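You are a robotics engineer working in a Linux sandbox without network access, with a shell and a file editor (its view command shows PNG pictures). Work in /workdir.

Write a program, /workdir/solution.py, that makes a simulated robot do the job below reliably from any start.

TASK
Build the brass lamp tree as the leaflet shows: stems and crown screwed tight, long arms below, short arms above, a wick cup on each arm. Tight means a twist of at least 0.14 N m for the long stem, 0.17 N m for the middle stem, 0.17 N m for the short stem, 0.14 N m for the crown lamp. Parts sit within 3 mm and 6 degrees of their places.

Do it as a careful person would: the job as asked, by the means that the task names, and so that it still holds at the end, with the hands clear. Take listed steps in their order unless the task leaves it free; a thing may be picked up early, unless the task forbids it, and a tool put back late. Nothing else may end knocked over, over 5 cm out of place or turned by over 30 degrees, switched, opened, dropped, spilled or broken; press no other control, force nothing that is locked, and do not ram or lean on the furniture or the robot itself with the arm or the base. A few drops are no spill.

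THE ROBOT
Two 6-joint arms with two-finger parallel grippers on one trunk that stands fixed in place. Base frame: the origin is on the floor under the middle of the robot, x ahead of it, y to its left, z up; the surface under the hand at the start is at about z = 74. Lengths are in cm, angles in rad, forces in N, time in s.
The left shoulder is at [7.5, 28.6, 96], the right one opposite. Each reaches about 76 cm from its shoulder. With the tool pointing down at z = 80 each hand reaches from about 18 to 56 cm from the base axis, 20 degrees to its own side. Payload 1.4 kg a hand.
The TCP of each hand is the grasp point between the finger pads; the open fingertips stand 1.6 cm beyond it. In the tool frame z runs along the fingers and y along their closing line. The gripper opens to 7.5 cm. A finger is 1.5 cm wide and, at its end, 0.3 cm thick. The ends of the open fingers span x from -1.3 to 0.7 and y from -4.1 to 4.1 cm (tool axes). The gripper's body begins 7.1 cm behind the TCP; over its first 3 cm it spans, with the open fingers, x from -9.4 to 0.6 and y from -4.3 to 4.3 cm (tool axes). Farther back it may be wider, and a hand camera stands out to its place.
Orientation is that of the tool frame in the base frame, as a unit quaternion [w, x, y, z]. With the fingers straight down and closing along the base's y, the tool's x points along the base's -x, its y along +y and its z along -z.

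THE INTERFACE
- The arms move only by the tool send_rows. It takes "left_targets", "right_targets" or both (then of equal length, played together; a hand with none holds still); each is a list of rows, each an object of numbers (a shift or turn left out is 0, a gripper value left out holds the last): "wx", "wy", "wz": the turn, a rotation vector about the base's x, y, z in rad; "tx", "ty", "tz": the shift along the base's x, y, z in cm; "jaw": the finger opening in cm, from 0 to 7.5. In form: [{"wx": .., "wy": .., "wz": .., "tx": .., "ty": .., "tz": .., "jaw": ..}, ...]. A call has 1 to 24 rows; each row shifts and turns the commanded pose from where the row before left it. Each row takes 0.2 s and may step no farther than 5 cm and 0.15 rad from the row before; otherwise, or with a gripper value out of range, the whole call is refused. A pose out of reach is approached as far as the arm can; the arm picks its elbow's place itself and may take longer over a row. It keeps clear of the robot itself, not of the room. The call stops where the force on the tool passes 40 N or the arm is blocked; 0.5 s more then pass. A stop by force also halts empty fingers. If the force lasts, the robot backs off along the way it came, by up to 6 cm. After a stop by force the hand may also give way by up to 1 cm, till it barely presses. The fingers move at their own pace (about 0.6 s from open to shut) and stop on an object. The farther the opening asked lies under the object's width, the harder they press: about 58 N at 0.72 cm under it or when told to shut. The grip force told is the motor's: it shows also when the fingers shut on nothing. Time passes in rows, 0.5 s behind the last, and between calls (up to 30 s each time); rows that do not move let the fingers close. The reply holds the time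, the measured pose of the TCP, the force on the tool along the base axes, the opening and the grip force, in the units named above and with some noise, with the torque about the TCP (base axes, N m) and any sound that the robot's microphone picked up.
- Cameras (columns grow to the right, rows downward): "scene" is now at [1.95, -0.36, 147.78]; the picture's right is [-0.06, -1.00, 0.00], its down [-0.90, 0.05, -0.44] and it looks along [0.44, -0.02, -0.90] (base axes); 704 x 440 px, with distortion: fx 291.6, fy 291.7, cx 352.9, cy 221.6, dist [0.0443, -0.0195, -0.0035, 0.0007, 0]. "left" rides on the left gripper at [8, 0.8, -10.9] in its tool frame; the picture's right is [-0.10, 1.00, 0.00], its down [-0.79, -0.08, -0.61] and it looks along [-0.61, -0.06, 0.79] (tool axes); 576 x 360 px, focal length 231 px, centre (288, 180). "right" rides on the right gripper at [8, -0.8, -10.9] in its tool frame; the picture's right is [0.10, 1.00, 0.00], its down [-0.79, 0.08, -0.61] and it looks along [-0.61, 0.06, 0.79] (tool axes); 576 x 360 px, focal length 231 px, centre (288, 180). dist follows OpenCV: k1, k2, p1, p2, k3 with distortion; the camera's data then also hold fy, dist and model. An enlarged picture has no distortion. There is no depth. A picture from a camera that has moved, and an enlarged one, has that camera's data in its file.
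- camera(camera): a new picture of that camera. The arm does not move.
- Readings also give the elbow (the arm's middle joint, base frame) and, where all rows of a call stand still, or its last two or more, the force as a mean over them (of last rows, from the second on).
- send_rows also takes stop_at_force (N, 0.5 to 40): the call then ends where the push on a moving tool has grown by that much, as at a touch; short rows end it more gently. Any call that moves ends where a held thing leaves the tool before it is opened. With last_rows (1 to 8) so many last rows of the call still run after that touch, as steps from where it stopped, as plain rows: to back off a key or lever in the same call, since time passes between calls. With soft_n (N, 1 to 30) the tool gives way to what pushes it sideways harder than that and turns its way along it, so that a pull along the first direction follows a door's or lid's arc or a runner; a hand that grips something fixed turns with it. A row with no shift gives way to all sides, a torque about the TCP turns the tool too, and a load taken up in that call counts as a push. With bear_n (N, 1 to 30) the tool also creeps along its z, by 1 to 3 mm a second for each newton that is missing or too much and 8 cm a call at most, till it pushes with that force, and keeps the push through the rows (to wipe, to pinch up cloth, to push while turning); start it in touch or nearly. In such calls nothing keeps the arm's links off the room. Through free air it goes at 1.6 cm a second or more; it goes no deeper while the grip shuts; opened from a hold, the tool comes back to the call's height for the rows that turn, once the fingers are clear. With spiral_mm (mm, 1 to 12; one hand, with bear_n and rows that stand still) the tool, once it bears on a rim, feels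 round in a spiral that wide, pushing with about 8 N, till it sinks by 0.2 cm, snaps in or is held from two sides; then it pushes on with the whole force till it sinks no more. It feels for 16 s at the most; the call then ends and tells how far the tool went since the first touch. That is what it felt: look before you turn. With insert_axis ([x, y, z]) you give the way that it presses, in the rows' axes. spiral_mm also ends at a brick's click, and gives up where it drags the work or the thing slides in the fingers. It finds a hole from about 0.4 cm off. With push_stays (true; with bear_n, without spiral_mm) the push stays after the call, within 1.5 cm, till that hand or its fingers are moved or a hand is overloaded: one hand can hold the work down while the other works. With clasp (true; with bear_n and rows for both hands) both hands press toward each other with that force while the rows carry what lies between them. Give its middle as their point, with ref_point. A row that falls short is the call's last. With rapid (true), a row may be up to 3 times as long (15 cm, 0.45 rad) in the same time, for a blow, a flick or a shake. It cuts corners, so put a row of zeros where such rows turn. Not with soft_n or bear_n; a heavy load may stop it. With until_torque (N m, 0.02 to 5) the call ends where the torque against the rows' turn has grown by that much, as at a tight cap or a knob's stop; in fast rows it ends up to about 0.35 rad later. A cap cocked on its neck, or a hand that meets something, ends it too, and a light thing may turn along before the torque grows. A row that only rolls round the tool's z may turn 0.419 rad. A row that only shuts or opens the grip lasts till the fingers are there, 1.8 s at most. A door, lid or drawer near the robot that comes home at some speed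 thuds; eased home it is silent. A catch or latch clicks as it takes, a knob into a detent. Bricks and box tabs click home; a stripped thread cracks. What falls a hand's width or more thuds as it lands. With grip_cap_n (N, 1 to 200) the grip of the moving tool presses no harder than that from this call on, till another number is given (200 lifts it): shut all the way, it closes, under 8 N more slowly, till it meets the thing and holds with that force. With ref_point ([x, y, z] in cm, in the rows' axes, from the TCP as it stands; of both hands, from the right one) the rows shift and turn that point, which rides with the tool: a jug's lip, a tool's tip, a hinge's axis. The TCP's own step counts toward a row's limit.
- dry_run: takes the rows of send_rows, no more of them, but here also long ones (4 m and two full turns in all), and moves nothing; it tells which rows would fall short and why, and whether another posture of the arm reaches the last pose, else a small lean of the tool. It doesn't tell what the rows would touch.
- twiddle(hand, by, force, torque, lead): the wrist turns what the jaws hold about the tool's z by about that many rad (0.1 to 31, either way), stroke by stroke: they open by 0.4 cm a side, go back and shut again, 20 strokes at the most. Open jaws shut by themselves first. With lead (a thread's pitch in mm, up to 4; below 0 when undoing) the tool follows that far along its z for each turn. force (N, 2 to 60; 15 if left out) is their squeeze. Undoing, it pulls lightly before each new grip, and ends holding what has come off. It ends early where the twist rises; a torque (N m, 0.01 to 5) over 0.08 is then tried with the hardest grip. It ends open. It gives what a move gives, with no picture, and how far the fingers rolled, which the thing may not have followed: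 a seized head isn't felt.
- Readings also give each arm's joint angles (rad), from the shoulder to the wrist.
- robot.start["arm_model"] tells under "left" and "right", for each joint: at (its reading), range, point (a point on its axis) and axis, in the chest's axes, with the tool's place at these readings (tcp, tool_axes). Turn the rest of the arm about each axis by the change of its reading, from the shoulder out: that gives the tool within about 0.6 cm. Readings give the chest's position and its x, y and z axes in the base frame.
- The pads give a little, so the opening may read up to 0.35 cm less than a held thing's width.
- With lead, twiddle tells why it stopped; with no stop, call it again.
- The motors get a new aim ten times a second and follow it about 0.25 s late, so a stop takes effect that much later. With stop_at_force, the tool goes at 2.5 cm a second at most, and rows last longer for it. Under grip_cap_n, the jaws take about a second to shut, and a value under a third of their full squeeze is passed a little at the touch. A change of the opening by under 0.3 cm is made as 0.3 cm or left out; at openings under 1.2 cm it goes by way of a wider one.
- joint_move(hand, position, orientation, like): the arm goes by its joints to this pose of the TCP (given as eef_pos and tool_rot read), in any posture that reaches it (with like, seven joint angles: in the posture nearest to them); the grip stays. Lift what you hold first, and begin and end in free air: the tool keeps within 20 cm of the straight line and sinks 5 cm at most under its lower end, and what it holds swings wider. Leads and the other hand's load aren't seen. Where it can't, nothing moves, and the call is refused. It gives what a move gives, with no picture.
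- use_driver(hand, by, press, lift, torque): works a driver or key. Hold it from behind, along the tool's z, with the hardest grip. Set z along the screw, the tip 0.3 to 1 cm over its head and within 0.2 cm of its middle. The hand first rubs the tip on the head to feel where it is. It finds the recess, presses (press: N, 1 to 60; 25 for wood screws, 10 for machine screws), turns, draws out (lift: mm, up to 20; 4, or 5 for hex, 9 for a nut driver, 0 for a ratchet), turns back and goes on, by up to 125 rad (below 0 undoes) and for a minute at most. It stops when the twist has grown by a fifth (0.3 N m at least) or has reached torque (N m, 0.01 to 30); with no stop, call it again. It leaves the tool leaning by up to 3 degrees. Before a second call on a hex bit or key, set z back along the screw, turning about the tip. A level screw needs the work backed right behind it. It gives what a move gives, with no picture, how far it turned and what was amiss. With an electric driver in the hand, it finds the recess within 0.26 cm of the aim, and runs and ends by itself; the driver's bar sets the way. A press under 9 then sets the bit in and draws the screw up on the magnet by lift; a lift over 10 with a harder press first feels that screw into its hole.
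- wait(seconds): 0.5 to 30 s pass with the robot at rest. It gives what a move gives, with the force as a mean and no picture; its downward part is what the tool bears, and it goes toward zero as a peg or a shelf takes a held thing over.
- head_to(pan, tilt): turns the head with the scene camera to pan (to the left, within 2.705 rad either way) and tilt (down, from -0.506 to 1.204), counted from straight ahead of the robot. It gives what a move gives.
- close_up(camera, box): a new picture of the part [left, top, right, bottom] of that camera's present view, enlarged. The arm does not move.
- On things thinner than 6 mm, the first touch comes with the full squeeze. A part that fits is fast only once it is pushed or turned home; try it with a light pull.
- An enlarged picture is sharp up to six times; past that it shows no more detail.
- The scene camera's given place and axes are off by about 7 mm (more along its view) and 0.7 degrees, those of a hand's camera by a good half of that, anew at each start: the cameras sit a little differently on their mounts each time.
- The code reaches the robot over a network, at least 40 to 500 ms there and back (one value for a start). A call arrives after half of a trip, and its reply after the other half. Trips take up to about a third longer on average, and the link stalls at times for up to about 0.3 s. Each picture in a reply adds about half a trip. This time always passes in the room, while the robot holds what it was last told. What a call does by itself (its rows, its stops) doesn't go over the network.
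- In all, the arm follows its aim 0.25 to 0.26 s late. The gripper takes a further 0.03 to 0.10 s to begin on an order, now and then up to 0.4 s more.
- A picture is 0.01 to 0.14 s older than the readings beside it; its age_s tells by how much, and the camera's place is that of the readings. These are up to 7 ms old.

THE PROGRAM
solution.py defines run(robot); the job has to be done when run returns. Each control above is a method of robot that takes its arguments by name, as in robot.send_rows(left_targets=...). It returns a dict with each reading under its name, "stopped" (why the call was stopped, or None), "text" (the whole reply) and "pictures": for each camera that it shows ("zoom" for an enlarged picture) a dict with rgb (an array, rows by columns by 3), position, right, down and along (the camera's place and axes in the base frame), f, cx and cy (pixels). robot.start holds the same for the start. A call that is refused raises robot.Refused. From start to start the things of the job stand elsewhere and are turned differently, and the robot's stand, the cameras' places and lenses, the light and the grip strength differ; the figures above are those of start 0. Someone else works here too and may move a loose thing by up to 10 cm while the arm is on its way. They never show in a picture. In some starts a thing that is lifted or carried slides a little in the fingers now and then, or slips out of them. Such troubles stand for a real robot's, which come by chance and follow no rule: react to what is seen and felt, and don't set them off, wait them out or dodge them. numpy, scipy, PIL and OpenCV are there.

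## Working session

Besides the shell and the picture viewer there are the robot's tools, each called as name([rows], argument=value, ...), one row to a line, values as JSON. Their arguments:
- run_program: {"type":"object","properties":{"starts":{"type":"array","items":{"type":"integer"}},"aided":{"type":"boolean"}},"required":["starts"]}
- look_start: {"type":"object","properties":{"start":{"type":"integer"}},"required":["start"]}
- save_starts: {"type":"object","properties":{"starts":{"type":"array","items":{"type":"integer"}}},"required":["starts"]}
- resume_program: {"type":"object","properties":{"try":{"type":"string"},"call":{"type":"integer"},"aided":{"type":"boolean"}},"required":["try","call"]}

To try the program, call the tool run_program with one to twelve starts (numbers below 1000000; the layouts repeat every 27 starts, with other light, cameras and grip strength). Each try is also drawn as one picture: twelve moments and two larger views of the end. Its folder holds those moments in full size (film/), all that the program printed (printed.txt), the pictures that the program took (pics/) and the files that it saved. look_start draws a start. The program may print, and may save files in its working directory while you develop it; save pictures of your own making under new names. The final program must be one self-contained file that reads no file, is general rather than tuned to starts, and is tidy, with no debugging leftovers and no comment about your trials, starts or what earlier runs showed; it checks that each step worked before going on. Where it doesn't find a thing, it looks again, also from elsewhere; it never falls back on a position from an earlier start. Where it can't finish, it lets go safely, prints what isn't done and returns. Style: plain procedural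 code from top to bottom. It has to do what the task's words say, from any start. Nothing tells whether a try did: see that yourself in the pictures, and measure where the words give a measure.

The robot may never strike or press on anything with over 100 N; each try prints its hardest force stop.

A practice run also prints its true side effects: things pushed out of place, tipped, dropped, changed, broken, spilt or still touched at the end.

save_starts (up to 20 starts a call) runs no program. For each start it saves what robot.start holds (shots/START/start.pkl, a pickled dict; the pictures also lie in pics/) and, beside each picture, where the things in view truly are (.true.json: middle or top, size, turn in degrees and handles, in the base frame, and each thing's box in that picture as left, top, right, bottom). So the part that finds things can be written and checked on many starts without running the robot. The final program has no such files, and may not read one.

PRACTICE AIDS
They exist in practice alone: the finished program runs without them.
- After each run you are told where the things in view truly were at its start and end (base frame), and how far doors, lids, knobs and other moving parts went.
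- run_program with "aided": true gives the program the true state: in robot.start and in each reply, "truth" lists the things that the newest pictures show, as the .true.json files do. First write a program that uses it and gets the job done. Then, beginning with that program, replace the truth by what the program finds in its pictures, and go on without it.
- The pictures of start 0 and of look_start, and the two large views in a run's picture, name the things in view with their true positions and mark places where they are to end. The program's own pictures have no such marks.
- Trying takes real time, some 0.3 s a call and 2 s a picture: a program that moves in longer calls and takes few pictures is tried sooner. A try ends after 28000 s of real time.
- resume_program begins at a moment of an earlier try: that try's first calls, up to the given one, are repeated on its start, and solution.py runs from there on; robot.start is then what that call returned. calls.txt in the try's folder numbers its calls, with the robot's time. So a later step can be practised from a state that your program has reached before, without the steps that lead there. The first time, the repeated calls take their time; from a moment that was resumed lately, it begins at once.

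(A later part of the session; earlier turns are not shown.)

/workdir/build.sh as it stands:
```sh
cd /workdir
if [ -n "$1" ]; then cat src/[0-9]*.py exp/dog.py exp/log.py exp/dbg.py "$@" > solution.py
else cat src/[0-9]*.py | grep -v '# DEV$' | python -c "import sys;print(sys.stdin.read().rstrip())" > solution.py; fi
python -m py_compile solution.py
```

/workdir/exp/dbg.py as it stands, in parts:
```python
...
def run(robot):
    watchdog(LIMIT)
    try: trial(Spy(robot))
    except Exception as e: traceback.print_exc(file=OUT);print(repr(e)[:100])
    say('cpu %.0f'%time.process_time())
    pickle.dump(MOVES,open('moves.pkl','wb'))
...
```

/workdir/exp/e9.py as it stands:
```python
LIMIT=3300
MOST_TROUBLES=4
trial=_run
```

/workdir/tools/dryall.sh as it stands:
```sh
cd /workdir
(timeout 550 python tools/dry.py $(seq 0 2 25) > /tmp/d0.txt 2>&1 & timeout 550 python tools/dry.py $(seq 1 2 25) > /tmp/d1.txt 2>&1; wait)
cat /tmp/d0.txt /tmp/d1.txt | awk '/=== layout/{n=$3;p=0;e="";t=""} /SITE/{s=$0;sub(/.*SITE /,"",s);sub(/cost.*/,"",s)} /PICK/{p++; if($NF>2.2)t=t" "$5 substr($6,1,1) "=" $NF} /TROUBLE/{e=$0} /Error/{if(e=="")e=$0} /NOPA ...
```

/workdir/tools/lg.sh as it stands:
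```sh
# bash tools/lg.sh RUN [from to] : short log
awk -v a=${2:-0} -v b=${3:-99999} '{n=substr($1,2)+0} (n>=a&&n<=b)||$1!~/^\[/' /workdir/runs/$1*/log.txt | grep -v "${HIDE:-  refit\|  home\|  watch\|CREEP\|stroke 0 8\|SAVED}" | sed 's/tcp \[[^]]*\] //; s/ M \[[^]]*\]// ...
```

```bash
cd /workdir && cat tools/dry_more.py; bash tools/dryall.sh | cut -c1-210
```

```text
def true_of(*a): return ''
_sr=R.send_rows
def send_rows(s,**k):
    out=_sr(s,**k)
    for h in SIDE: out[h+'_wrist_torque']=[0,0,.1+.3*(STATE.get('strokes',0)>22)]
    if k.get('rapid'): STATE['strokes']=STATE.get('strokes',0)+1
    return out
R.send_rows=send_rows
_sd=screw_down
def screw_down(w,p):
    STATE['strokes']=0;r.width=5.6 if p['kind']=='crown' else 2.16;STATE['h']=.5;_sd(w,p);STATE['h']=0;w['tree'][0]['T']=w['tree'][0]['T']@turn(2,-RANDOM.uniform(0,1))
for k in WEIGHTS: WEIGHTS[k]=0
FRICTION_BY_LEVER*=0;USUAL_BIAS*=0
def watch(w,h,t,play,part):
    if t is part: part['T']=part['seat']@shift(0,0,STATE.get('h',0))
    return True
def view_of(w,c,*a): return {"camera":c}
refit=turn_to_slots=turn_to_arms=fit=snap=lambda *a,**k:1
find_foot=lambda *a:0
is_gone=lambda *a:False
survey=lambda w:0
def look_again(w): raise KeyError('dry')
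0 right [ 36.4 -17. ] D 33.1 crowd 2.5  picks 30 1573s] 14  longs=2.53 np1 longa=2.49 shorta=3.41 np1 
1 right [ 34.7 -14.7] D 32.5 crowd 3.4  picks 15 880s] 8  np1 [307 880s] TROUBLE no long arm is to be seen
2 right [ 34.  -11.9] D 33.4 crowd 1.4  picks 30 1477s] 25  middles=2.66 shorts=2.28 
3 right [ 31.  -48.8] D 31.3 crowd 1.5  picks 27 1526s] 20  shorta=2.23 shorta=3.60 
4 right [ 34.4 -38.1] D 29.5 crowd 2.5  picks 25 1386s] 37  np1 np1 
5 right [ 29.3 -10.4] D 30.4 crowd 1.6  picks 26 1419s] 33  middles=2.60 longa=3.25 np1 np1 
6 right [27.7 -3.4] D 34.3 crowd 2.1  picks 27 1379s] 51  crownl=2.31 np1 np1 np1 
7 right [ 39.2 -22.9] D 33.9 crowd 3.8  picks 34 1690s] 49  longa=8.71 longs=8.49 longs=8.15 longs=8.21 longs=7.94 np1 shorta=3.79 np1 np1 
8 right [ 35.2 -12.4] D 34.1 crowd 3.4  picks 29 1521s] 65  longs=2.61 longa=3.19 np1 
9 right [ 31.7 -44. ] D 29.2 crowd 1.3  picks 26 1388s] 62  shorts=3.76 
10 right [29.3 -8. ] D 32.0 crowd 1.2  picks 25 1317s] 77  np1 
11 right [ 32.7 -44.5] D 30.4 crowd 1.3  picks 25 1393s] 74  middles=2.26 shorta=3.60 
12 right [ 39.7 -37.6] D 34.6 crowd 2.1  picks 6 368s] 80  longa=2.40 longs=3.36 [124 368s] TROUBLE no grasp reaches the middle stem
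13 right [ 35.3 -40.7] D 31.2 crowd 2.2  picks 30 1570s] 88  cupr=5.07 np1 longa=2.34 np1 
14 right [ 32.5 -10.4] D 32.9 crowd 1.3  picks 30 1505s] 95  longs=2.84 shorts=2.33 np1 np1 cupr=3.15 
15 right [ 36.8 -18.7] D 32.8 crowd 2.6  picks 26 1435s] 101  shorta=2.80 
16 right [ 34.2 -45.9] D 32.4 crowd 1.4  picks 26 1376s] 107  longs=3.06 shorta=2.28 np1 
17 left [33.4 45. ] D 31.2 crowd 1.4  picks 29 1526s] 116  np1 longa=2.52 np1 
18 right [ 38.2 -38. ] D 33.2 crowd 3.4  picks 28 1563s] 120  middles=4.65 np1 shorta=2.74 np1 
19 right [29.3 -8.1] D 32.0 crowd 3.2  picks 26 1372s] 130  np1 np1 np1 
20 right [25.6 -4.8] D 31.9 crowd 2.1  picks 27 1429s] 134  middles=2.30 np1 shorta=3.00 np1 np1 
21 right [34.7 -9.4] D 35.4 crowd 2.3  picks 26 1396s] 141  np1 longa=2.93 
22 right [ 33.8 -17.9] D 30.3 crowd 2.2  picks 29 1636s] 149  four-sloth=2.60 shorts=2.35 np1 
23 right [ 33.9 -19.6] D 29.8 crowd 2.6  picks 14 832s] 148  [289 832s] TROUBLE no long arm is to be seen
24 right [29.3 -7.6] D 32.3 crowd 1.2  picks 25 1391s] 163  shorta=2.83 np1 np1 
25 right [ 28.2 -50.5] D 30.2 crowd 1.5  picks 26 1434s] 160  longa=2.47 np1 shorta=4.35 shorta=2.46 
```

```bash
cd /workdir && printf 'LIMIT=5400\nMOST_TROUBLES=6\ntrial=_run\n' > exp/e9.py && sed -i "s/say('cpu %.0f'%time.process_time())/import resource;say('cpu %.0f'%time.process_time(),'mem',resource.getrusage(resource.RUSAGE_SELF).ru_maxrss\/\/1024)/" exp/dbg.py && bash build.sh exp/e9.py && timeout 300 python tools/dry.py 3 | tail -2; free -m; df -h /workdir | tail -1; du -sh runs
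```

```text
The lamp tree is built.
[549 1529s] cpu 15 mem 166
               total        used        free      shared  buff/cache   available
Mem:            3984         345        3488          13         377        3639
Swap:              0           0           0
/dev/vda        252G  3.3G   78G   5% /
1.7G	runs
```

run_program(starts=[27,28,29,30,31,32,40,44], aided=true)

```text
start 27: the program ran to its end; ended at 2012 s after 1093 calls; force stops 0; side effects: wj lamp arm3 on the floor; picture: runs/028_start27/film.png
truly, at the start (base frame, cm): lamp foot middle [54.7, 0.5, 76.4], turned -87.0 degrees; four-slot hub middle [66.3, 27.1, 74.9], turned -12.0 degrees; long lamp arm middle [65.4, 5.7, 75.4], turned 54.0 degrees; wick cup middle [51.0, -10.9, 75.4], turned -21.0 degrees; long lamp arm middle [34.3, 1.9, 75.4], turned 154.0 degrees; wick cup middle [46.4, -44.8, 75.4], turned 95.0 degrees; long lamp arm middle [49.8, -21.6, 75.7], turned -178.0 degrees; wick cup middle [28.6, -5.0, 75.4], turned 0.0 degrees; long lamp arm middle [55.9, -16.0, 75.0], turned 85.0 degrees; wick cup middle [35.8, -36.2, 75.4], turned -179.0 degrees; three-slot hub middle [57.4, 11.0, 74.9], turned -90.0 degrees; short lamp arm middle [31.3, -25.8, 75.2], turned 101.0 degrees; wick cup middle [41.8, -36.8, 75.4], turned 92.0 degrees; short lamp arm middle [66.9, -10.9, 75.2], turned -57.0 degrees; wick cup middle [42.2, -30.5, 75.4], turned 32.0 degrees; short lamp arm middle [53.9, -44.4, 75.0], turned -144.0 degrees
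truly, at the end (base frame, cm): lamp foot middle [36.1, -17.4, 76.4], turned 87.0 degrees; four-slot hub middle [36.1, -17.5, 85.1], turned 110.0 degrees; long lamp arm middle [41.2, -19.8, 85.9], turned -25.0 degrees; wick cup middle [50.9, -10.9, 75.4], turned -22.0 degrees; long lamp arm middle [38.4, -12.4, 85.9], turned 65.0 degrees; wick cup middle [46.4, -44.8, 75.4], turned 95.0 degrees; long lamp arm middle [31.1, -15.1, 86.0], turned 155.0 degrees; wick cup middle [28.6, -5.0, 75.4], turned 0.0 degrees; long lamp arm middle [-17.1, -96.4, 0.5], turned 46.0 degrees; wick cup middle [35.8, -36.2, 75.4], turned -179.0 degrees; three-slot hub middle [36.2, -17.4, 92.3], turned -138.0 degrees; short lamp arm middle [37.2, -43.5, 75.2], turned 27.0 degrees; wick cup middle [41.8, -36.8, 75.4], turned 92.0 degrees; short lamp arm middle [66.9, -10.9, 75.2], turned -57.0 degrees; wick cup middle [42.2, -30.5, 75.4], turned 32.0 degrees; short lamp arm middle [53.9, -44.4, 75.0], turned -144.0 degrees
Trouble: the long arm does not sit in its place
Trouble: the long arm does not sit in its place
Trouble: the long arm slipped
Trouble: no long arm is to be seen
Trouble: no long arm is to be seen
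Trouble: no long arm is to be seen
Not done: long arm, short arm, short arm, short arm, crown, cup, cup, cup, cup, cup, cup, cup

start 28: the program ran to its end; ended at 1225 s after 775 calls; force stops 0; side effects: none; picture: runs/028_start28/film.png
truly, at the start (base frame, cm): lamp foot middle [52.5, -8.9, 76.4], turned -161.0 degrees; four-slot hub middle [49.8, 31.4, 74.9], turned -27.0 degrees; long lamp arm middle [68.2, -13.6, 75.4], turned -177.0 degrees; wick cup middle [67.2, 2.0, 75.4], turned -7.0 degrees; long lamp arm middle [68.4, -45.8, 75.4], turned -131.0 degrees; wick cup middle [39.3, -21.3, 75.4], turned -102.0 degrees; long lamp arm middle [50.5, -50.9, 75.4], turned -179.0 degrees; wick cup middle [29.2, -40.3, 75.4], turned 156.0 degrees; long lamp arm middle [40.6, -32.0, 75.4], turned 179.0 degrees; wick cup middle [47.9, -43.3, 75.4], turned 74.0 degrees; three-slot hub middle [39.0, 39.1, 74.9], turned -72.0 degrees; short lamp arm middle [67.3, -24.4, 75.2], turned 86.0 degrees; wick cup middle [39.2, -39.4, 75.4], turned -127.0 degrees; short lamp arm middle [33.5, -24.7, 75.2], turned 178.0 degrees; wick cup middle [40.1, -49.9, 75.4], turned 0.0 degrees; short lamp arm middle [68.2, -36.9, 75.2], turned -109.0 degrees
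truly, at the end (base frame, cm): lamp foot middle [34.2, -14.6, 76.4], turned -18.0 degrees; four-slot hub middle [34.1, -14.7, 85.1], turned -65.0 degrees; long lamp arm middle [32.3, -19.9, 85.9], turned -110.0 degrees; wick cup middle [67.2, 2.0, 75.4], turned -7.0 degrees; long lamp arm middle [68.4, -45.8, 75.4], turned -131.0 degrees; wick cup middle [34.9, -45.2, 75.4], turned -120.0 degrees; long lamp arm middle [36.8, -0.8, 74.5], turned -108.0 degrees; wick cup middle [29.2, -40.3, 75.4], turned 156.0 degrees; long lamp arm middle [28.9, -12.8, 85.9], turned 160.0 degrees; wick cup middle [47.9, -43.3, 75.4], turned 74.0 degrees; three-slot hub middle [34.1, -14.7, 92.3], turned 52.0 degrees; short lamp arm middle [67.3, -24.4, 75.2], turned 86.0 degrees; wick cup middle [39.2, -39.4, 75.4], turned -127.0 degrees; short lamp arm middle [44.7, 5.4, 75.2], turned -26.0 degrees; wick cup middle [40.1, -49.9, 75.4], turned 0.0 degrees; short lamp arm middle [68.2, -36.9, 75.2], turned -109.0 degrees
Trouble: the long arm does not sit in its place
Trouble: the right camera can't get a view
Trouble: the right camera can't get a view
Trouble: the right camera can't get a view
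Trouble: the right camera can't get a view
Trouble: the right camera can't get a view
Not done: long arm, long arm, short arm, short arm, short arm, crown, cup, cup, cup, cup, cup, cup, cup

start 29: the program ran to its end; ended at 1532 s after 940 calls; force stops 0; side effects: none; picture: runs/028_start29/film.png
truly, at the start (base frame, cm): lamp foot middle [42.1, 27.8, 76.4], turned -146.0 degrees; four-slot hub middle [54.7, 9.8, 74.9], turned 90.0 degrees; long lamp arm middle [67.1, -31.5, 75.4], turned 39.0 degrees; wick cup middle [67.1, -1.7, 75.4], turned -30.0 degrees; long lamp arm middle [48.1, -44.1, 75.4], turned -144.0 degrees; wick cup middle [67.0, -22.2, 75.4], turned 129.0 degrees; long lamp arm middle [41.3, -10.1, 75.4], turned 135.0 degrees; wick cup middle [50.3, 1.5, 75.4], turned 140.0 degrees; long lamp arm middle [69.0, -9.0, 75.4], turned -139.0 degrees; wick cup middle [40.0, -34.3, 75.4], turned 2.0 degrees; three-slot hub middle [67.7, 13.6, 74.9], turned -97.0 degrees; short lamp arm middle [41.0, -24.2, 75.2], turned 6.0 degrees; wick cup middle [41.1, 1.0, 75.4], turned 42.0 degrees; short lamp arm middle [62.1, -48.9, 75.2], turned 51.0 degrees; wick cup middle [38.6, 7.9, 75.4], turned -171.0 degrees; short lamp arm middle [47.4, -35.9, 75.2], turned -169.0 degrees
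truly, at the end (base frame, cm): lamp foot middle [36.4, 22.4, 76.4], turned 1.0 degrees; four-slot hub middle [36.4, 22.4, 85.1], turned -103.0 degrees; long lamp arm middle [41.1, 25.4, 85.9], turned 32.0 degrees; wick cup middle [67.1, -1.7, 75.4], turned -30.0 degrees; long lamp arm middle [33.4, 27.1, 85.9], turned 122.0 degrees; wick cup middle [67.0, -22.2, 75.4], turned 129.0 degrees; long lamp arm middle [31.7, 19.4, 85.9], turned -148.0 degrees; wick cup middle [50.3, 1.5, 75.4], turned 140.0 degrees; long lamp arm middle [39.4, 17.7, 86.0], turned -57.0 degrees; wick cup middle [40.0, -34.3, 75.4], turned 2.0 degrees; three-slot hub middle [36.4, 22.3, 92.3], turned 162.0 degrees; short lamp arm middle [59.1, 20.0, 75.5], turned 66.0 degrees; wick cup middle [41.1, 1.0, 75.4], turned 42.0 degrees; short lamp arm middle [62.1, -48.9, 75.2], turned 51.0 degrees; wick cup middle [38.6, 7.9, 75.4], turned -171.0 degrees; short lamp arm middle [49.2, 33.0, 75.2], turned 23.0 degrees
Trouble: the long arm did not stay as it was set down
Trouble: the fingers missed the long arm
Trouble: the short arm slipped
Trouble: the short arm did not stay as it was set down
Trouble: the left arm was stopped: stopped in row 10 (left hand): the held thing left the tool; the commanded pose is now the measured one
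Trouble: the short arm slipped
Not done: short arm, short arm, short arm, crown, cup, cup, cup, cup, cup, cup, cup

start 30: the program ran to its end; ended at 1124 s after 725 calls; force stops 0; side effects: none; picture: runs/028_start30/film.png
truly, at the start (base frame, cm): lamp foot middle [40.3, 9.7, 76.4], turned -60.0 degrees; four-slot hub middle [30.3, 42.4, 74.9], turned 132.0 degrees; long lamp arm middle [58.7, -34.3, 75.4], turned -106.0 degrees; wick cup middle [29.3, -4.2, 75.4], turned 20.0 degrees; long lamp arm middle [39.6, -39.3, 75.4], turned -170.0 degrees; wick cup middle [55.1, 2.9, 75.4], turned 122.0 degrees; long lamp arm middle [56.6, -12.1, 75.4], turned -77.0 degrees; wick cup middle [51.8, -42.6, 75.4], turned -133.0 degrees; long lamp arm middle [26.3, 4.0, 75.4], turned 135.0 degrees; wick cup middle [29.1, -27.9, 75.4], turned 133.0 degrees; three-slot hub middle [38.0, 32.0, 74.9], turned -146.0 degrees; short lamp arm middle [42.9, -18.5, 75.3], turned -121.0 degrees; wick cup middle [27.1, -18.7, 75.4], turned -116.0 degrees; short lamp arm middle [39.8, -8.7, 75.0], turned 150.0 degrees; wick cup middle [33.5, -21.2, 75.4], turned -1.0 degrees; short lamp arm middle [23.1, -34.6, 75.2], turned -106.0 degrees
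truly, at the end (base frame, cm): lamp foot middle [29.1, -48.1, 76.4], turned 111.0 degrees; four-slot hub middle [29.1, -48.1, 85.1], turned -131.0 degrees; long lamp arm middle [58.7, -34.3, 75.4], turned -106.0 degrees; wick cup middle [29.3, -4.2, 75.4], turned 20.0 degrees; long lamp arm middle [39.6, -39.3, 75.4], turned -170.0 degrees; wick cup middle [55.1, 2.9, 75.4], turned 122.0 degrees; long lamp arm middle [56.6, -12.1, 75.4], turned -77.0 degrees; wick cup middle [51.8, -42.6, 75.4], turned -133.0 degrees; long lamp arm middle [26.3, 4.0, 75.4], turned 135.0 degrees; wick cup middle [29.1, -27.9, 75.4], turned 133.0 degrees; three-slot hub middle [29.1, -48.1, 92.3], turned -74.0 degrees; short lamp arm middle [42.9, -18.5, 75.3], turned -121.0 degrees; wick cup middle [27.1, -18.7, 75.4], turned -116.0 degrees; short lamp arm middle [39.8, -8.7, 75.0], turned 150.0 degrees; wick cup middle [33.5, -21.2, 75.4], turned -1.0 degrees; short lamp arm middle [23.1, -34.6, 75.2], turned -106.0 degrees
Trouble: the right arm was stopped: stopped in row 8 (right hand): the held thing left the tool; the commanded pose is now the measured one
Trouble: the middle stem slipped
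Trouble: the right arm was stopped: out of reach
Trouble: the right arm was stopped: out of reach
Trouble: the right arm was stopped: out of reach
Trouble: the right arm was stopped: out of reach
Not done: long arm, long arm, long arm, long arm, short arm, short arm, short arm, crown, cup, cup, cup, cup, cup, cup, cup

start 31: the program ran to its end; ended at 1330 s after 801 calls; force stops 1, the hardest at 41 N; side effects: none; picture: runs/028_start31/film.png
truly, at the start (base frame, cm): lamp foot middle [43.4, -5.0, 76.4], turned -179.0 degrees; four-slot hub middle [44.4, 22.2, 74.9], turned 80.0 degrees; long lamp arm middle [53.7, -21.6, 75.9], turned -20.0 degrees; wick cup middle [42.4, -15.6, 75.4], turned 66.0 degrees; long lamp arm middle [67.0, -27.4, 75.4], turned -110.0 degrees; wick cup middle [31.9, -32.7, 75.4], turned -21.0 degrees; long lamp arm middle [55.6, -41.3, 76.2], turned -118.0 degrees; wick cup middle [46.3, -29.1, 75.4], turned 100.0 degrees; long lamp arm middle [67.8, -43.4, 75.4], turned 112.0 degrees; wick cup middle [32.3, -51.7, 75.4], turned -94.0 degrees; three-slot hub middle [32.0, 2.1, 74.9], turned -164.0 degrees; short lamp arm middle [43.6, -52.1, 75.2], turned 89.0 degrees; wick cup middle [61.7, -0.8, 75.4], turned -129.0 degrees; short lamp arm middle [51.8, -54.6, 75.2], turned 102.0 degrees; wick cup middle [33.2, -5.1, 75.4], turned 159.0 degrees; short lamp arm middle [56.2, -51.7, 75.2], turned 100.0 degrees
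truly, at the end (base frame, cm): lamp foot middle [35.2, -37.1, 76.4], turned 130.0 degrees; four-slot hub middle [35.3, -37.1, 85.1], turned -22.0 degrees; long lamp arm middle [40.4, -34.9, 85.9], turned 23.0 degrees; wick cup middle [42.4, -15.6, 75.4], turned 66.0 degrees; long lamp arm middle [30.1, -39.3, 86.0], turned -157.0 degrees; wick cup middle [33.5, -12.6, 75.4], turned 10.0 degrees; long lamp arm middle [37.5, -42.2, 85.9], turned -67.0 degrees; wick cup middle [46.3, -29.1, 75.4], turned 100.0 degrees; long lamp arm middle [69.8, -42.8, 74.5], turned 98.0 degrees; wick cup middle [32.3, -51.7, 75.4], turned -94.0 degrees; three-slot hub middle [35.2, -37.0, 92.3], turned 125.0 degrees; short lamp arm middle [43.6, -52.1, 75.2], turned 89.0 degrees; wick cup middle [61.7, -0.8, 75.4], turned -129.0 degrees; short lamp arm middle [51.8, -54.6, 75.2], turned 102.0 degrees; wick cup middle [33.2, -5.1, 75.4], turned 159.0 degrees; short lamp arm middle [56.2, -51.7, 75.2], turned 100.0 degrees
Trouble: the cup is not where it was
Trouble: the right arm was stopped: stopped in row 4 (right hand): the force on the tool passed its limit at 41 N (the readings are from after the stop); the commanded pose is now the measured one
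Trouble: the right arm was stopped: stopped in row 4 (right hand): the held thing left the tool; the commanded pose is now the measured one
Trouble: no grasp reaches the long arm
Trouble: no grasp reaches the long arm
Trouble: no grasp reaches the long arm
Not done: long arm, short arm, short arm, short arm, crown, cup, cup, cup, cup, cup, cup, cup

start 32: the program ran to its end; ended at 245 s after 172 calls; force stops 0; side effects: none; picture: runs/028_start32/film.png
truly, at the start (base frame, cm): lamp foot middle [47.7, -0.8, 76.4], turned -84.0 degrees; four-slot hub middle [35.6, 12.7, 74.9], turned -29.0 degrees; long lamp arm middle [41.9, -23.7, 75.4], turned -157.0 degrees; wick cup middle [29.8, -24.7, 75.4], turned 164.0 degrees; long lamp arm middle [50.0, -23.7, 76.2], turned 116.0 degrees; wick cup middle [34.6, -10.1, 75.4], turned -26.0 degrees; long lamp arm middle [45.9, -14.8, 75.4], turned 90.0 degrees; wick cup middle [53.7, -50.0, 75.4], turned 50.0 degrees; long lamp arm middle [56.6, -44.5, 74.5], turned -20.0 degrees; wick cup middle [36.8, -33.7, 75.4], turned -99.0 degrees; three-slot hub middle [67.9, 36.6, 74.9], turned -148.0 degrees; short lamp arm middle [62.7, -13.4, 75.2], turned 111.0 degrees; wick cup middle [28.5, -36.5, 75.4], turned -23.0 degrees; short lamp arm middle [35.5, -47.2, 75.2], turned 21.0 degrees; wick cup middle [62.1, -24.7, 75.4], turned -150.0 degrees; short lamp arm middle [44.8, -40.6, 75.2], turned 91.0 degrees
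truly, at the end (base frame, cm): lamp foot middle [47.7, -0.8, 76.4], turned -84.0 degrees; four-slot hub middle [35.6, 12.7, 74.9], turned -29.0 degrees; long lamp arm middle [41.9, -23.7, 75.4], turned -157.0 degrees; wick cup middle [29.8, -24.7, 75.4], turned 164.0 degrees; long lamp arm middle [50.0, -23.7, 76.2], turned 116.0 degrees; wick cup middle [34.6, -10.1, 75.4], turned -26.0 degrees; long lamp arm middle [45.9, -14.8, 75.4], turned 90.0 degrees; wick cup middle [53.7, -50.0, 75.4], turned 50.0 degrees; long lamp arm middle [56.6, -44.5, 74.5], turned -20.0 degrees; wick cup middle [36.8, -33.7, 75.4], turned -99.0 degrees; three-slot hub middle [67.9, 36.6, 74.9], turned -148.0 degrees; short lamp arm middle [62.7, -13.4, 75.2], turned 111.0 degrees; wick cup middle [28.5, -36.5, 75.4], turned -23.0 degrees; short lamp arm middle [35.5, -47.2, 75.2], turned 21.0 degrees; wick cup middle [62.1, -24.7, 75.4], turned -150.0 degrees; short lamp arm middle [44.8, -40.6, 75.2], turned 91.0 degrees
Trouble: the left camera does not see the parts
Trouble: the left camera does not see the parts
Trouble: the left camera does not see the parts
Trouble: the left camera does not see the parts
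Trouble: the left camera does not see the parts
Trouble: the left camera does not see the parts
Not done: foot, long stem, four-slot hub, middle stem, three-slot hub, short stem, long arm, long arm, long arm, long arm, short arm, short arm, short arm, crown, cup, cup, cup, cup, cup, cup, cup

start 40: the program ran to its end; ended at 1385 s after 860 calls; force stops 0; side effects: none; picture: runs/028_start40/film.png
truly, at the start (base frame, cm): lamp foot middle [48.7, 3.7, 76.4], turned 157.0 degrees; four-slot hub middle [33.9, 4.7, 74.9], turned 24.0 degrees; long lamp arm middle [67.5, 7.2, 75.4], turned 108.0 degrees; wick cup middle [42.9, -8.1, 75.4], turned -4.0 degrees; long lamp arm middle [65.1, -22.3, 75.4], turned 48.0 degrees; wick cup middle [79.0, -34.3, 75.4], turned -178.0 degrees; long lamp arm middle [61.2, -46.3, 75.4], turned -91.0 degrees; wick cup middle [35.8, -4.1, 75.4], turned -91.0 degrees; long lamp arm middle [33.0, -12.1, 75.4], turned -99.0 degrees; wick cup middle [41.1, -38.6, 75.4], turned -115.0 degrees; three-slot hub middle [65.6, 17.9, 74.9], turned -93.0 degrees; short lamp arm middle [52.0, -45.8, 75.2], turned -108.0 degrees; wick cup middle [68.6, -11.6, 75.4], turned -149.0 degrees; short lamp arm middle [55.2, -27.5, 75.4], turned -33.0 degrees; wick cup middle [45.2, -28.9, 75.4], turned 111.0 degrees; short lamp arm middle [38.9, -26.8, 75.2], turned -93.0 degrees
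truly, at the end (base frame, cm): lamp foot middle [36.9, -41.2, 76.4], turned 107.0 degrees; four-slot hub middle [36.9, -41.1, 85.1], turned -22.0 degrees; long lamp arm middle [42.0, -39.0, 85.9], turned 23.0 degrees; wick cup middle [42.9, -8.1, 75.4], turned -4.0 degrees; long lamp arm middle [41.7, 1.5, 74.5], turned 105.0 degrees; wick cup middle [58.4, -7.5, 75.4], turned -119.0 degrees; long lamp arm middle [31.7, -43.3, 86.0], turned -157.0 degrees; wick cup middle [35.8, -4.1, 75.4], turned -91.0 degrees; long lamp arm middle [34.7, -36.0, 85.9], turned 113.0 degrees; wick cup middle [33.5, -23.2, 75.4], turned -139.0 degrees; three-slot hub middle [36.8, -41.1, 92.3], turned -116.0 degrees; short lamp arm middle [52.0, -45.8, 75.2], turned -108.0 degrees; wick cup middle [68.6, -11.6, 75.4], turned -149.0 degrees; short lamp arm middle [55.2, -27.5, 75.4], turned -33.0 degrees; wick cup middle [45.2, -28.9, 75.4], turned 111.0 degrees; short lamp arm middle [38.9, -26.8, 75.2], turned -93.0 degrees
Trouble: the cup slipped
Trouble: the cup did not stay as it was set down
Trouble: the long arm slipped
Trouble: the long arm is not where it was
Trouble: the long arm slipped
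Trouble: the long arm did not stay as it was set down
Not done: long arm, short arm, short arm, short arm, crown, cup, cup, cup, cup, cup, cup, cup

start 44: the program ran to its end; ended at 1472 s after 972 calls; force stops 0; side effects: none; picture: runs/028_start44/film.png
truly, at the start (base frame, cm): lamp foot middle [60.5, 9.5, 76.4], turned 94.0 degrees; four-slot hub middle [36.6, 19.0, 74.9], turned 162.0 degrees; long lamp arm middle [36.9, 3.7, 75.4], turned 115.0 degrees; wick cup middle [44.0, 11.0, 75.4], turned 151.0 degrees; long lamp arm middle [52.1, -5.9, 75.4], turned 44.0 degrees; wick cup middle [41.8, -16.8, 75.4], turned -159.0 degrees; long lamp arm middle [41.0, -38.8, 75.4], turned -79.0 degrees; wick cup middle [32.8, -6.8, 75.4], turned 94.0 degrees; long lamp arm middle [67.1, -4.4, 75.4], turned 109.0 degrees; wick cup middle [68.7, -21.0, 75.4], turned 15.0 degrees; three-slot hub middle [49.5, 28.2, 74.9], turned 75.0 degrees; short lamp arm middle [58.5, -41.7, 75.2], turned 67.0 degrees; wick cup middle [38.3, -24.1, 75.4], turned -113.0 degrees; short lamp arm middle [50.0, -40.6, 75.2], turned 12.0 degrees; wick cup middle [33.0, -34.8, 75.4], turned -123.0 degrees; short lamp arm middle [41.3, -6.5, 75.2], turned 172.0 degrees
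truly, at the end (base frame, cm): lamp foot middle [33.5, 45.8, 76.4], turned 118.0 degrees; four-slot hub middle [33.5, 45.8, 85.1], turned -156.0 degrees; long lamp arm middle [31.5, 40.6, 85.9], turned -111.0 degrees; wick cup middle [44.0, 11.0, 75.4], turned 151.0 degrees; long lamp arm middle [35.4, 51.0, 85.9], turned 69.0 degrees; wick cup middle [41.8, -16.8, 75.4], turned -159.0 degrees; long lamp arm middle [38.6, 43.8, 85.9], turned -21.0 degrees; wick cup middle [32.8, -6.8, 75.4], turned 94.0 degrees; long lamp arm middle [28.3, 47.7, 85.9], turned 159.0 degrees; wick cup middle [68.7, -21.0, 75.4], turned 15.0 degrees; three-slot hub middle [33.4, 45.8, 92.3], turned 140.0 degrees; short lamp arm middle [47.3, 34.8, 74.5], turned -144.0 degrees; wick cup middle [38.3, -24.1, 75.4], turned -113.0 degrees; short lamp arm middle [37.5, 45.0, 93.2], turned -10.0 degrees; wick cup middle [33.0, -34.8, 75.4], turned -123.0 degrees; short lamp arm middle [30.7, 42.6, 93.2], turned -130.0 degrees
Trouble: the four-slot hub is not where it was
Trouble: the short arm slipped
Trouble: the short arm did not stay as it was set down
Trouble: the fingers missed the short arm
Trouble: the fingers missed the short arm
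Trouble: the fingers missed the short arm
Not done: short arm, crown, cup, cup, cup, cup, cup, cup, cup
```

```bash
cd /workdir; for s in 27 28 29 30 31 32 40 44; do echo "== $s: $(grep -h 'TROUBLE\|cpu' runs/028_start$s/log.txt | cut -c1-44 | sed 's/TROUBLE the //; s/ [0-9]*s\]//' | tr '\n' ';')"; done; HIDE='CREEP\|SAVED\|arm 0\.[0-4]' W=130 bash tools/lg.sh 028_start28 | grep -B42 -A6 -m1 TROUBLE
```

```text
== 27: [534 long arm does not si;[639 long arm does not si;[860 long arm slipped;[977 TROUBLE no long arm is to be see;[1032 TROUBLE no long arm is to be se;[1087 TROUBLE no long arm is to be se;[1093 cpu 83 mem 188;
== 28: [632 long arm does not si;[661 right camera can't g;[688 right camera can't g;[715 right camera can't g;[742 right camera can't g;[769 right camera can't g;[775 cpu 51 mem 194;
== 29: [541 long arm did not stay;[593 fingers missed the l;[765 short arm slipped;[782 short arm did not st;[837 left arm was stopped;[924 short arm slipped;[940 cpu 68 mem 198;
== 30: [92 right arm was stopped:;[292 middle stem slipped;[587 right arm was stopped;[632 right arm was stoppe;[676 right arm was stoppe;[718 right arm was stoppe;[725 cpu 44 mem 197;
== 31: [44 cup is not where it was;[366 right arm was stopped;[686 right arm was stoppe;[727 TROUBLE no grasp reaches the lon;[763 TROUBLE no grasp reaches the lon;[797 TROUBLE no grasp reaches the lon;[801 cpu 57 mem 199;
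== 32: [33 left camera does not se;[60 left camera does not se;[87 left camera does not s;[114 left camera does not ;[141 left camera does not ;[168 left camera does not ;[172 cpu 4 mem 165;
== 40: [73 cup slipped;[82 cup did not stay as it;[584 long arm slipped;[701 long arm is not wher;[832 long arm slipped;[852 long arm did not sta;[860 cpu 62 mem 183;
== 44: [144 four-slot hub is not ;[790 short arm slipped;[801 short arm did not st;[857 fingers missed the s;[910 fingers missed the s;[965 fingers missed the s;[972 cpu 80 mem 194;
[584 1016s] refit right 0.81 [ 0. -0.3 -0.1] [-0. 2. 1.]
[584 1016s] refit long arm 0.72 [ 1.1 -0.5 -0.6] [24. -7. 5.]
[585 1016s] refit cam scene 0.83 [ 3. -1.2 -1.7] [ 2. 4. -1.]
[586 1016s] refit cam left 0.83 [-2.4 -2.6 -1.2] [4. 1. 7.]
[586 1016s] watch 3 0.84 [0.71 0.86 0.8 ] [148. 286. 187.] [ 0. -0.6 0.8]
[586 1016s] SEAT long arm [-0.1 0.1 -0.2] [ 9. 31. 5.]
[586 1016s] PICK the long arm right [ 51.4 -50.4 75.6] up 0.99 w 0.59 lean 7 cost 1.00
[588 1020s] refit long arm 0.82 [ 1.8 -1.2 -0.7] [20. 2. 9.]
[590 1023s] home 2 [ 4.3 6.7 -6.2] -> [-2.7 -0.5 0.3] [ 4. 13. -6.]
[591 1023s] refit long arm 0.83 [1.3 2. 0.4] [-0. -8. 1.]
[594 1027s] home 2 [ 1.3 -1.5 -1.6] -> [1.1 0.5 0.3] [-2. 4. 6.]
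[595 1029s] jaw 0.44
[596 1031s] home 0 [ 1.4 -0.5 2. ] -> [ 1.4 -0.5 2. ] [-2. -9. -0.]
[597 1031s] refit long arm 0.84 [ 3.1 -0.6 0.2] [-4. 6. 18.]
[597 1031s] INSERT long arm lean 6
[599 1036s] refit right 0.76 [ 1.2 0.5 -0.6] [ 3. -5. -2.]
[599 1036s] refit long arm 0.80 [ 3.2 -0.9 0.5] [-11. 15. 39.]
[600 1036s] refit cam scene 0.86 [0.4 0.9 0.6] [ 0. 2. -1.]
[601 1036s] refit cam left 0.72 [-1.4 -1.6 -2.5] [0. 1. 4.]
[601 1036s] watch 3 0.83 [0.81 0.85 0.74] [251. 225. 314.] [ 0.2 -0.1 -0.2]
[603 1040s] home 2 [ 0.8 -0.5 -7.1] -> [-0.3 -0.3 -2.4] [-0. 6. -7.]
[610 1049s] home 7 [ 1. 0.6 -5.8] -> [ 0.2 -0. -0.1] [-1. -5. -0.]
[611 1049s] refit right 0.79 [-0.9 -0.8 0.2] [-0. 4. -2.]
[611 1049s] refit long arm 0.79 [ 0.2 -0.1 0. ] [-6. 4. -1.]
[612 1049s] refit cam scene 0.87 [0.9 0.8 0.1] [ 1. 3. -2.]
[613 1049s] refit cam left 0.80 [-1.7 -1.7 -1.9] [1. 1. 4.]
[613 1049s] watch 3 0.83 [0.79 0.86 0.75] [266. 232. 303.] [-0.1 0.1 0.2]
[617 1055s] home 4 [ 1.7 0.5 -0.5] -> [-0.1 0.3 -0.3] [-2. 0. 2.]
[618 1055s] refit right 0.77 [ 0.1 -0.9 -0.9] [-3. 1. -1.]
[618 1055s] refit long arm 0.81 [ 0.1 -0.1 0.2] [-1. 4. 1.]
[619 1055s] refit cam scene 0.86 [ 1.6 0.9 -0.2] [ 1. 3. -3.]
[620 1055s] refit cam left 0.81 [-1. -1.1 -1.8] [1. 1. 3.]
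[620 1055s] watch 3 0.83 [0.81 0.87 0.78] [260. 230. 296.] [-0.2 0.2 0.4]
[625 1063s] home 5 [0. 1. 0.] -> [-0.3 0.3 -0.5] [-7. 3. 3.]
[625 1063s] over [ 1.1 -1.3 5.8] [ 15. -17. -3.] jaw 0.46 F [2.1, 1.6, 0.0]
[626 1066s] down [-1.6 1. -2.7] [ 0. 9. -4.] jaw 0.46 F [-0.7, -0.2, 3.6]
[627 1068s] pushed [ 1.1 4.9 -16.9] [ -1. 7. -10.] jaw 0.48 F [0.6, 1.3, 6.0]
[628 1070s] SOUND heard: thud
[630 1072s] refit right 0.78 [-0.3 2. -0.7] [ 2. -2. -1.]
[631 1072s] refit cam scene 0.64 [1.2 1.3 0.2] [ 1. 3. -3.]
[632 1072s] refit cam left 0.61 [-0.7 -1.7 -1.8] [2. 1. 2.]
[632 1072s] watch 3 0.58 [0.04 0.04 0.11] [279. 287. 290.] [-0.5 -1.1 -0.5]
[632 1072s] TROUBLE the long arm does not sit in its place
[655 1091s] refit foot 0.80 [ 1. -0.8 -0. ] [-0. -0. 0.]
[655 1091s] refit foot 0.80 [ 1. -0.8 -0. ] [-0. -0. 0.]
[655 1091s] FOOT [0.8 0.8] [ 1. -0.8 -0.1]
[658 1099s] refit foot 0.82 [-0.1 0. -0. ] [-0. -0. 0.]
[658 1099s] refit foot 0.82 [-0.1 0. -0. ] [-0. -0. 0.]
[658 1099s] FOOT [0.82 0.82] [-0.1 0. 0. ]
```

```bash
cd /workdir && export HIDE='CREEP\|SAVED\|arm 0\.[0-4]\|refit cam\|refit foot\|  home\|FOOT' W=120; bash tools/lg.sh 028_start27 | grep -B14 -A3 -m3 TROUBLE; bash tools/lg.sh 028_start27 860 980 | grep -v refit; bash tools/lg.sh 028_start27 470 860 | grep 'PICK\|INSERT\|SOUND'
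```

```text
[501 1013s] watch 3 0.84 [0.83 0.92 0.8 ] [279. 53. 245.] [ 0.1 -0.2 0.1]
[511 1028s] refit right 0.84 [ 0.1 -1.9 -0.6] [ 1. -0. -1.]
[511 1028s] refit long arm 0.83 [ 0.1 -0.1 -0.7] [-3. 20. -4.]
[513 1028s] watch 3 0.83 [0.83 0.91 0.74] [269. 42. 266.] [ 0.1 -0. 0. ]
[520 1039s] refit right 0.85 [-0.3 -0.1 -1.4] [ 0. 5. -1.]
[520 1039s] refit long arm 0.84 [-0. -0.1 -0.3] [-7. 12. -4.]
[522 1039s] watch 3 0.83 [0.84 0.82 0.74] [259. 44. 279.] [ 0.1 -0.1 0. ]
[525 1046s] over [1.8 0.1 3.5] [ -2. -10. 4.] jaw 1.20 F [3.6, 0.0, -4.3]
[526 1049s] down [-0.7 0.7 -2.8] [ 4. 15. 4.] jaw 1.18 F [-1.2, 0.3, 4.3]
[527 1051s] pushed [ -0.3 0.8 -12.5] [12. 28. -8.] jaw 1.20 F [-0.1, -1.1, 7.3]
[528 1053s] pushed [ 0.2 -0.1 -15.8] [16. 2. 15.] jaw 1.22 F [-1.7, 0.4, 10.7]
[529 1055s] pushed [ -0.4 1.1 -17.9] [31. 39. 16.] jaw 1.22 F [-3.3, -1.7, 16.1]
[532 1059s] refit right 0.82 [0.3 0.1 0.2] [ 0. 0. -1.]
[534 1059s] watch 3 0.61 [0.08 0.4 0.14] [275. 40. 316.] [0.2 0.6 3.9]
[534 1059s] TROUBLE the long arm does not sit in its place
[559 1092s] HUB four-slot hub yaw 154.8 [('four-s', 109.0)]
[560 1092s] HUB three-slot hub yaw -49.0 [('three-', -140.0)]
[560 1092s] gone? long arm [ 42. -20. 86.] [0.21 0.04] [ 33. 227.]
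--
[606 1172s] watch 3 0.85 [0.84 0.86 0.84] [176. 159. 218.] [ 0. 0. -0.2]
[615 1186s] refit right 0.89 [-0.9 -0.6 -0.7] [-2. 3. -2.]
[615 1186s] refit long arm 0.78 [ 0.2 -0. -0.3] [-2. -0. -2.]
[617 1186s] watch 3 0.83 [0.77 0.87 0.79] [204. 180. 266.] [-0.1 -0.1 -0.9]
[625 1197s] refit right 0.88 [-0.6 0.2 -0.1] [ 1. 1. -4.]
[625 1197s] refit long arm 0.77 [-0.1 0.1 -0.2] [ 1. 6. -2.]
[627 1197s] watch 3 0.83 [0.79 0.86 0.8 ] [201. 183. 257.] [ 0. 0. -0.5]
[631 1205s] over [-1.3 0.7 3.9] [ 17. -13. -1.] jaw 0.44 F [-2.0, 0.9, 0.0]
[632 1208s] down [-0.2 0.8 -2.8] [ 2. -2. -4.] jaw 0.44 F [-1.5, -3.5, 3.2]
[633 1211s] pushed [ 1.9 4.6 -15.1] [ -4. -40. -13.] jaw 0.46 F [-2.9, -3.8, 6.2]
[634 1213s] pushed [ 2.7 6.6 -20.5] [ 0. -54. -20.] jaw 0.47 F [-4.0, -2.2, 4.8]
[636 1217s] SOUND heard: thud, thud, thud
[637 1217s] refit right 0.83 [ 0.1 -0.2 1.1] [ 0. -2. -0.]
[639 1217s] watch 3 0.65 [0.07 0. 0.14] [136. 118. 252.] [ 1. 2.4 -1.2]
[639 1217s] TROUBLE the long arm does not sit in its place
[664 1252s] HUB four-slot hub yaw 155.7 [('four-s', 110.0)]
[665 1252s] HUB three-slot hub yaw -48.0 [('three-', -139.0)]
[665 1252s] gone? long arm [ 35. -23. 86.] [0.01 0.27] [284. 185.]
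--
[829 1547s] refit long arm 0.80 [-1. 1.2 0.8] [ 1. -1. 4.]
[834 1555s] jaw 0.44
[836 1557s] refit long arm 0.78 [-0.1 -0. -1.2] [ 4. -6. 2.]
[836 1557s] SET DOWN [35.5 1.6 75.8] up 0.99
[838 1561s] refit long arm 0.80 [ 0.1 -0. -0.2] [-1. 1. -2.]
[843 1569s] refit long arm 0.78 [3.6 0.9 1.9] [-9. 21. 0.]
[843 1569s] PICK the long arm right [39.6 3.3 75.6] up 0.99 w 0.50 lean 2 cost 0.19
[845 1574s] refit long arm 0.86 [-3.1 -0.7 -0.2] [0. 4. 4.]
[847 1576s] refit long arm 0.84 [0.2 1.4 0.2] [ 3. -5. -0.]
[850 1581s] jaw 0.44
[852 1583s] refit long arm 0.80 [-2.4 0. -0.1] [ 25. 164. -18.]
[856 1599s] INSERT long arm lean 14
[858 1604s] refit right 0.85 [-0.3 -1.3 0. ] [ 1. -3. -5.]
[860 1604s] watch 3 0.73 [0. 0. 0.19] [ 0. 0. 281.] [1.3 0.2 3.6]
[860 1604s] TROUBLE the long arm slipped
[863 1611s] SET DOWN [45.5 -6.8 75.8] up 0.99
[865 1617s] refit long arm 0.72 [-5.4 -0.2 -2.1] [ 1. 2. -44.]
[877 1635s] refit long arm 0.83 [ 1. -3.3 -0. ] [ -2. 39. -26.]
[860 1604s] watch 3 0.73 [0. 0. 0.19] [ 0. 0. 281.] [1.3 0.2 3.6]
[860 1604s] TROUBLE the long arm slipped
[863 1611s] SET DOWN [45.5 -6.8 75.8] up 0.99
[898 1662s] arms [0.83]
[899 1662s] HUB four-slot hub yaw 156.3 [('four-s', 110.0)]
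[900 1662s] HUB three-slot hub yaw -47.9 [('three-', -139.0)]
[913 1668s] SURVEY ['long arm'] [('long arm', ([47., -4., 75.]), (0.93))] [[83. 52. 75.]]
[916 1683s] closer long arm [46.9 -3.8 75.3] 0.93 [0.84 0.88] [300. 321.]
[916 1683s] closer long arm [46.9 -3.8 75.3] 0.93 [0.84 0.88] [300. 321.]
[936 1743s] PICK the long arm right [46.9 -3.8 75.3] up 1.00 w 0.50 lean 1 cost 0.34
[945 1760s] jaw 0.44
[949 1772s] INSERT long arm lean 6
[953 1777s] watch 3 0.82 [0. 0. 0.78] [ 0. 0. 277.] [0.9 0.2 1.6]
[964 1791s] watch 3 0.81 [0. 0. 0.72] [ 0. 0. 294.] [-0. 0.1 -0. ]
[968 1795s] watch 3 0.81 [0. 0. 0.72] [ 0. 0. 298.] [0. 0.1 0. ]
[970 1800s] over [0.9 1.1 6. ] [ 1. -19. -1.] jaw 0.44 F [-0.1, 1.0, -1.0]
[971 1803s] down [-1.1 -0.7 -7.2] [-8. 15. -2.] jaw 0.44 F [-4.2, -1.9, 0.4]
[972 1805s] pushed [ -1.1 -0.3 -18.5] [ 7. 7. -6.] jaw 0.44 F [3.5, 1.8, 6.9]
[977 1809s] watch 3 0.82 [0. 0. 0.74] [ 0. 0. 298.] [-0.7 -0. 1.2]
[977 1809s] SEAT long arm [-0.2 -0.4 -0. ] [-16. 35. -10.]
[977 1809s] TROUBLE no long arm is to be seen
[480 972s] PICK the long arm right [ 56.4 -15.7 75. ] up 0.00 w 1.33 lean 6 cost 1.98
[496 1005s] INSERT long arm lean 85
[591 1141s] PICK the long arm right [ 53.2 -27.9 75.4] up 0.01 w 0.59 lean 38 cost 1.28
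[601 1165s] INSERT long arm lean 52
[636 1217s] SOUND heard: thud, thud, thud
[712 1339s] PICK the long arm right [34.6 2. 75.4] up 0.99 w 0.50 lean 12 cost 0.03
[725 1377s] INSERT long arm lean 5
[776 1445s] PICK the long arm right [37.3 11.3 75.4] up 1.00 w 0.59 lean 36 cost 1.05
[792 1486s] INSERT long arm lean 34
[825 1538s] PICK the long arm right [65.6 6.1 75.4] up 0.99 w 0.50 lean 57 cost 1.85
[843 1569s] PICK the long arm right [39.6 3.3 75.6] up 0.99 w 0.50 lean 2 cost 0.19
[856 1599s] INSERT long arm lean 14
```

```bash
cd /workdir && export HIDE='CREEP\|SAVED\|refit cam\|refit foot\|  home\|FOOT\|HUB\|arms\|closer\|SURVEY\|refit left\|refit right' W=110; cat > tools/tr.sh <<'E'
# bash tools/tr.sh RUN [before] : log before each trouble, repeated refits folded
export HIDE='CREEP\|SAVED\|refit cam\|refit foot\|  home\|FOOT\|HUB\|arms\|closer\|SURVEY\|refit left\|refit right\|stroke 0 8' W=${W:-110}
bash /workdir/tools/lg.sh $1 ${3:-0} ${4:-99999} | awk '/refit/{if($1==p){next}; p=$1} {print}' | grep -B${2:-6} TROUBLE | sed 's/^\[\([0-9]*\) [0-9]*s\]/\1/'
E
bash tools/tr.sh 028_start29 7; echo; bash tools/tr.sh 028_start44 5
```

```text
524 refit long arm 0.76 [ 0.9 1.3 -0.3] [-1. 17. -5.]
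526 refit long arm 0.77 [ 0.8 2.6 -0.2] [4. 0. 5.]
532 jaw 0.42
534 refit long arm 0.84 [-0.2 -0.2 -2.3] [ 5. 12. -22.]
534 SET DOWN [51.8 5.1 75.8] up 0.99
536 refit long arm 0.84 [ 0.3 -0.1 -1.1] [ 0. 62. 4.]
541 refit long arm 0.16 [0. 0. 0.] [0. 0. 0.]
541 TROUBLE the long arm did not stay as it was set down
584 PICK the long arm left [54.2 8.9 74.5] up 0.01 w 2.97 lean 4 cost 3.22
587 refit long arm 0.73 [0.5 0.4 0.1] [ -1. -32. 1.]
589 refit long arm 0.74 [ 0.5 -0.9 0.8] [ 11. -13. -3.]
593 jaw 1.16
593 TROUBLE the fingers missed the long arm
--
750 jaw 0.42
752 refit short arm 0.92 [-0.6 -0. -0.6] [-8. 2. -1.]
756 INSERT short arm lean 10
758 refit short arm 0.84 [ 0.2 -0.4 -0.4] [27. 2. 3.]
760 watch 3 0.71 [0.69 0.77 0.72] [ 44. 91. 227.] [-0.3 -0.4 0. ]
763 refit short arm 0.00 [0. 0. 0.] [0. 0. 0.]
765 watch 2 0.77 [0.47 0.26] [49. 69.] [-1.5 3.1 -3.6]
765 TROUBLE the short arm slipped
768 SET DOWN [46.1 33.9 75.7] up 0.97
770 refit short arm 0.56 [ 1. 0.1 -3.9] [ 10. 209. 37.]
782 refit short arm 0.14 [0. 0. 0.] [0. 0. 0.]
782 TROUBLE the short arm did not stay as it was set down
--
826 refit short arm 0.75 [ 2.3 -1.9 1. ] [ 54. -27. 4.]
828 refit short arm 0.77 [-1.9 0.3 0.3] [14. 0. 5.]
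832 jaw 2.43
834 refit short arm 0.76 [ 2. -2.7 -0.3] [-43. -1. -74.]
836 INSERT short arm lean 90
837 STOPPED send_rows stopped in row 10 (left hand): the held thing left the tool; the commanded pose 
837 SOUND heard: thud
837 TROUBLE the left arm was stopped: stopped in row 10 (left hand): the held thing left the tool; the
--
906 jaw 0.42
908 refit short arm 0.84 [ 2. -0.1 0.8] [ 6. -0. -1.]
912 INSERT short arm lean 14
914 refit short arm 0.81 [ 0.1 -0.2 -0. ] [26. 12. 19.]
916 watch 3 0.73 [0.67 0.77 0.73] [ 51. 78. 231.] [-0.6 0.2 -0.7]
922 refit short arm 0.68 [-7.7 -0.1 -5.1] [ 21. 96. -25.]
924 watch 3 0.66 [0.73 0.53 0.1 ] [ 50. 42. 217.] [ 0.4 -1. 1.4]
924 TROUBLE the short arm slipped

139 refit long stem 0.79 [-0.5 0.1 1.6] [ -2. -12. 0.]
141 watch 3 0.76 [0.75 0.77 0.78] [205. 233. 228.] [ 0.6 -0. -1.8]
141 SEAT long stem [ 0. 0.1 -0.1] [-0. -1. -0.]
141 PICK the four-slot hub left [36.1 18.3 74.9] up 1.00 w 5.40 lean 2 cost 0.02
144 refit four-slot hub 0.01 [0. 0. 0.] [0. 0. 0.]
144 TROUBLE the four-slot hub is not where it was
--
775 INSERT short arm lean 12
778 refit short arm 0.92 [-0.1 -0.1 -0.1] [ 20. -20. 4.]
780 watch 3 0.80 [0.82 0.79 0.73] [ 43. 216. 188.] [-0.5 0.3 0.5]
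788 refit short arm 0.78 [-8.6 -0.1 -6.1] [ 23. 138. -6.]
790 watch 3 0.75 [0.74 0.13 0.59] [ 34. 217. 128.] [-0.3 -0.2 -0.9]
790 TROUBLE the short arm slipped
793 SET DOWN [41.2 31.8 75.7] up 0.97
795 refit short arm 0.72 [-0.5 -0. -0.4] [-6. 51. -6.]
801 refit short arm 0.09 [0. 0. 0.] [0. 0. 0.]
801 TROUBLE the short arm did not stay as it was set down
849 PICK the short arm left [43.4 32.7 75. ] up 0.05 w 2.53 lean 2 cost 7.97
851 refit short arm 0.62 [ 0.3 2.2 -1.3] [52. 80. 31.]
855 refit short arm 0.67 [ 1. -1.8 -0. ] [-1. -2. -9.]
857 jaw 1.2
857 TROUBLE the fingers missed the short arm
904 PICK the short arm left [44.7 34.1 74.8] up 0.03 w 2.41 lean 5 cost 8.00
906 refit short arm 0.62 [-0.3 2.5 -0.8] [ 50. -15. 16.]
908 refit short arm 0.67 [ 1.2 -2.1 -0.2] [ 6. -1. -6.]
910 jaw 1.28
910 TROUBLE the fingers missed the short arm
957 PICK the short arm left [45.4 34.4 75. ] up 0.05 w 2.64 lean 22 cost 8.05
960 refit short arm 0.66 [ 0.3 2.4 -2. ] [-7. 2. 15.]
962 refit short arm 0.73 [ 1. 1.2 -1.9] [22. 3. -4.]
965 jaw 1.24
965 TROUBLE the fingers missed the short arm
```

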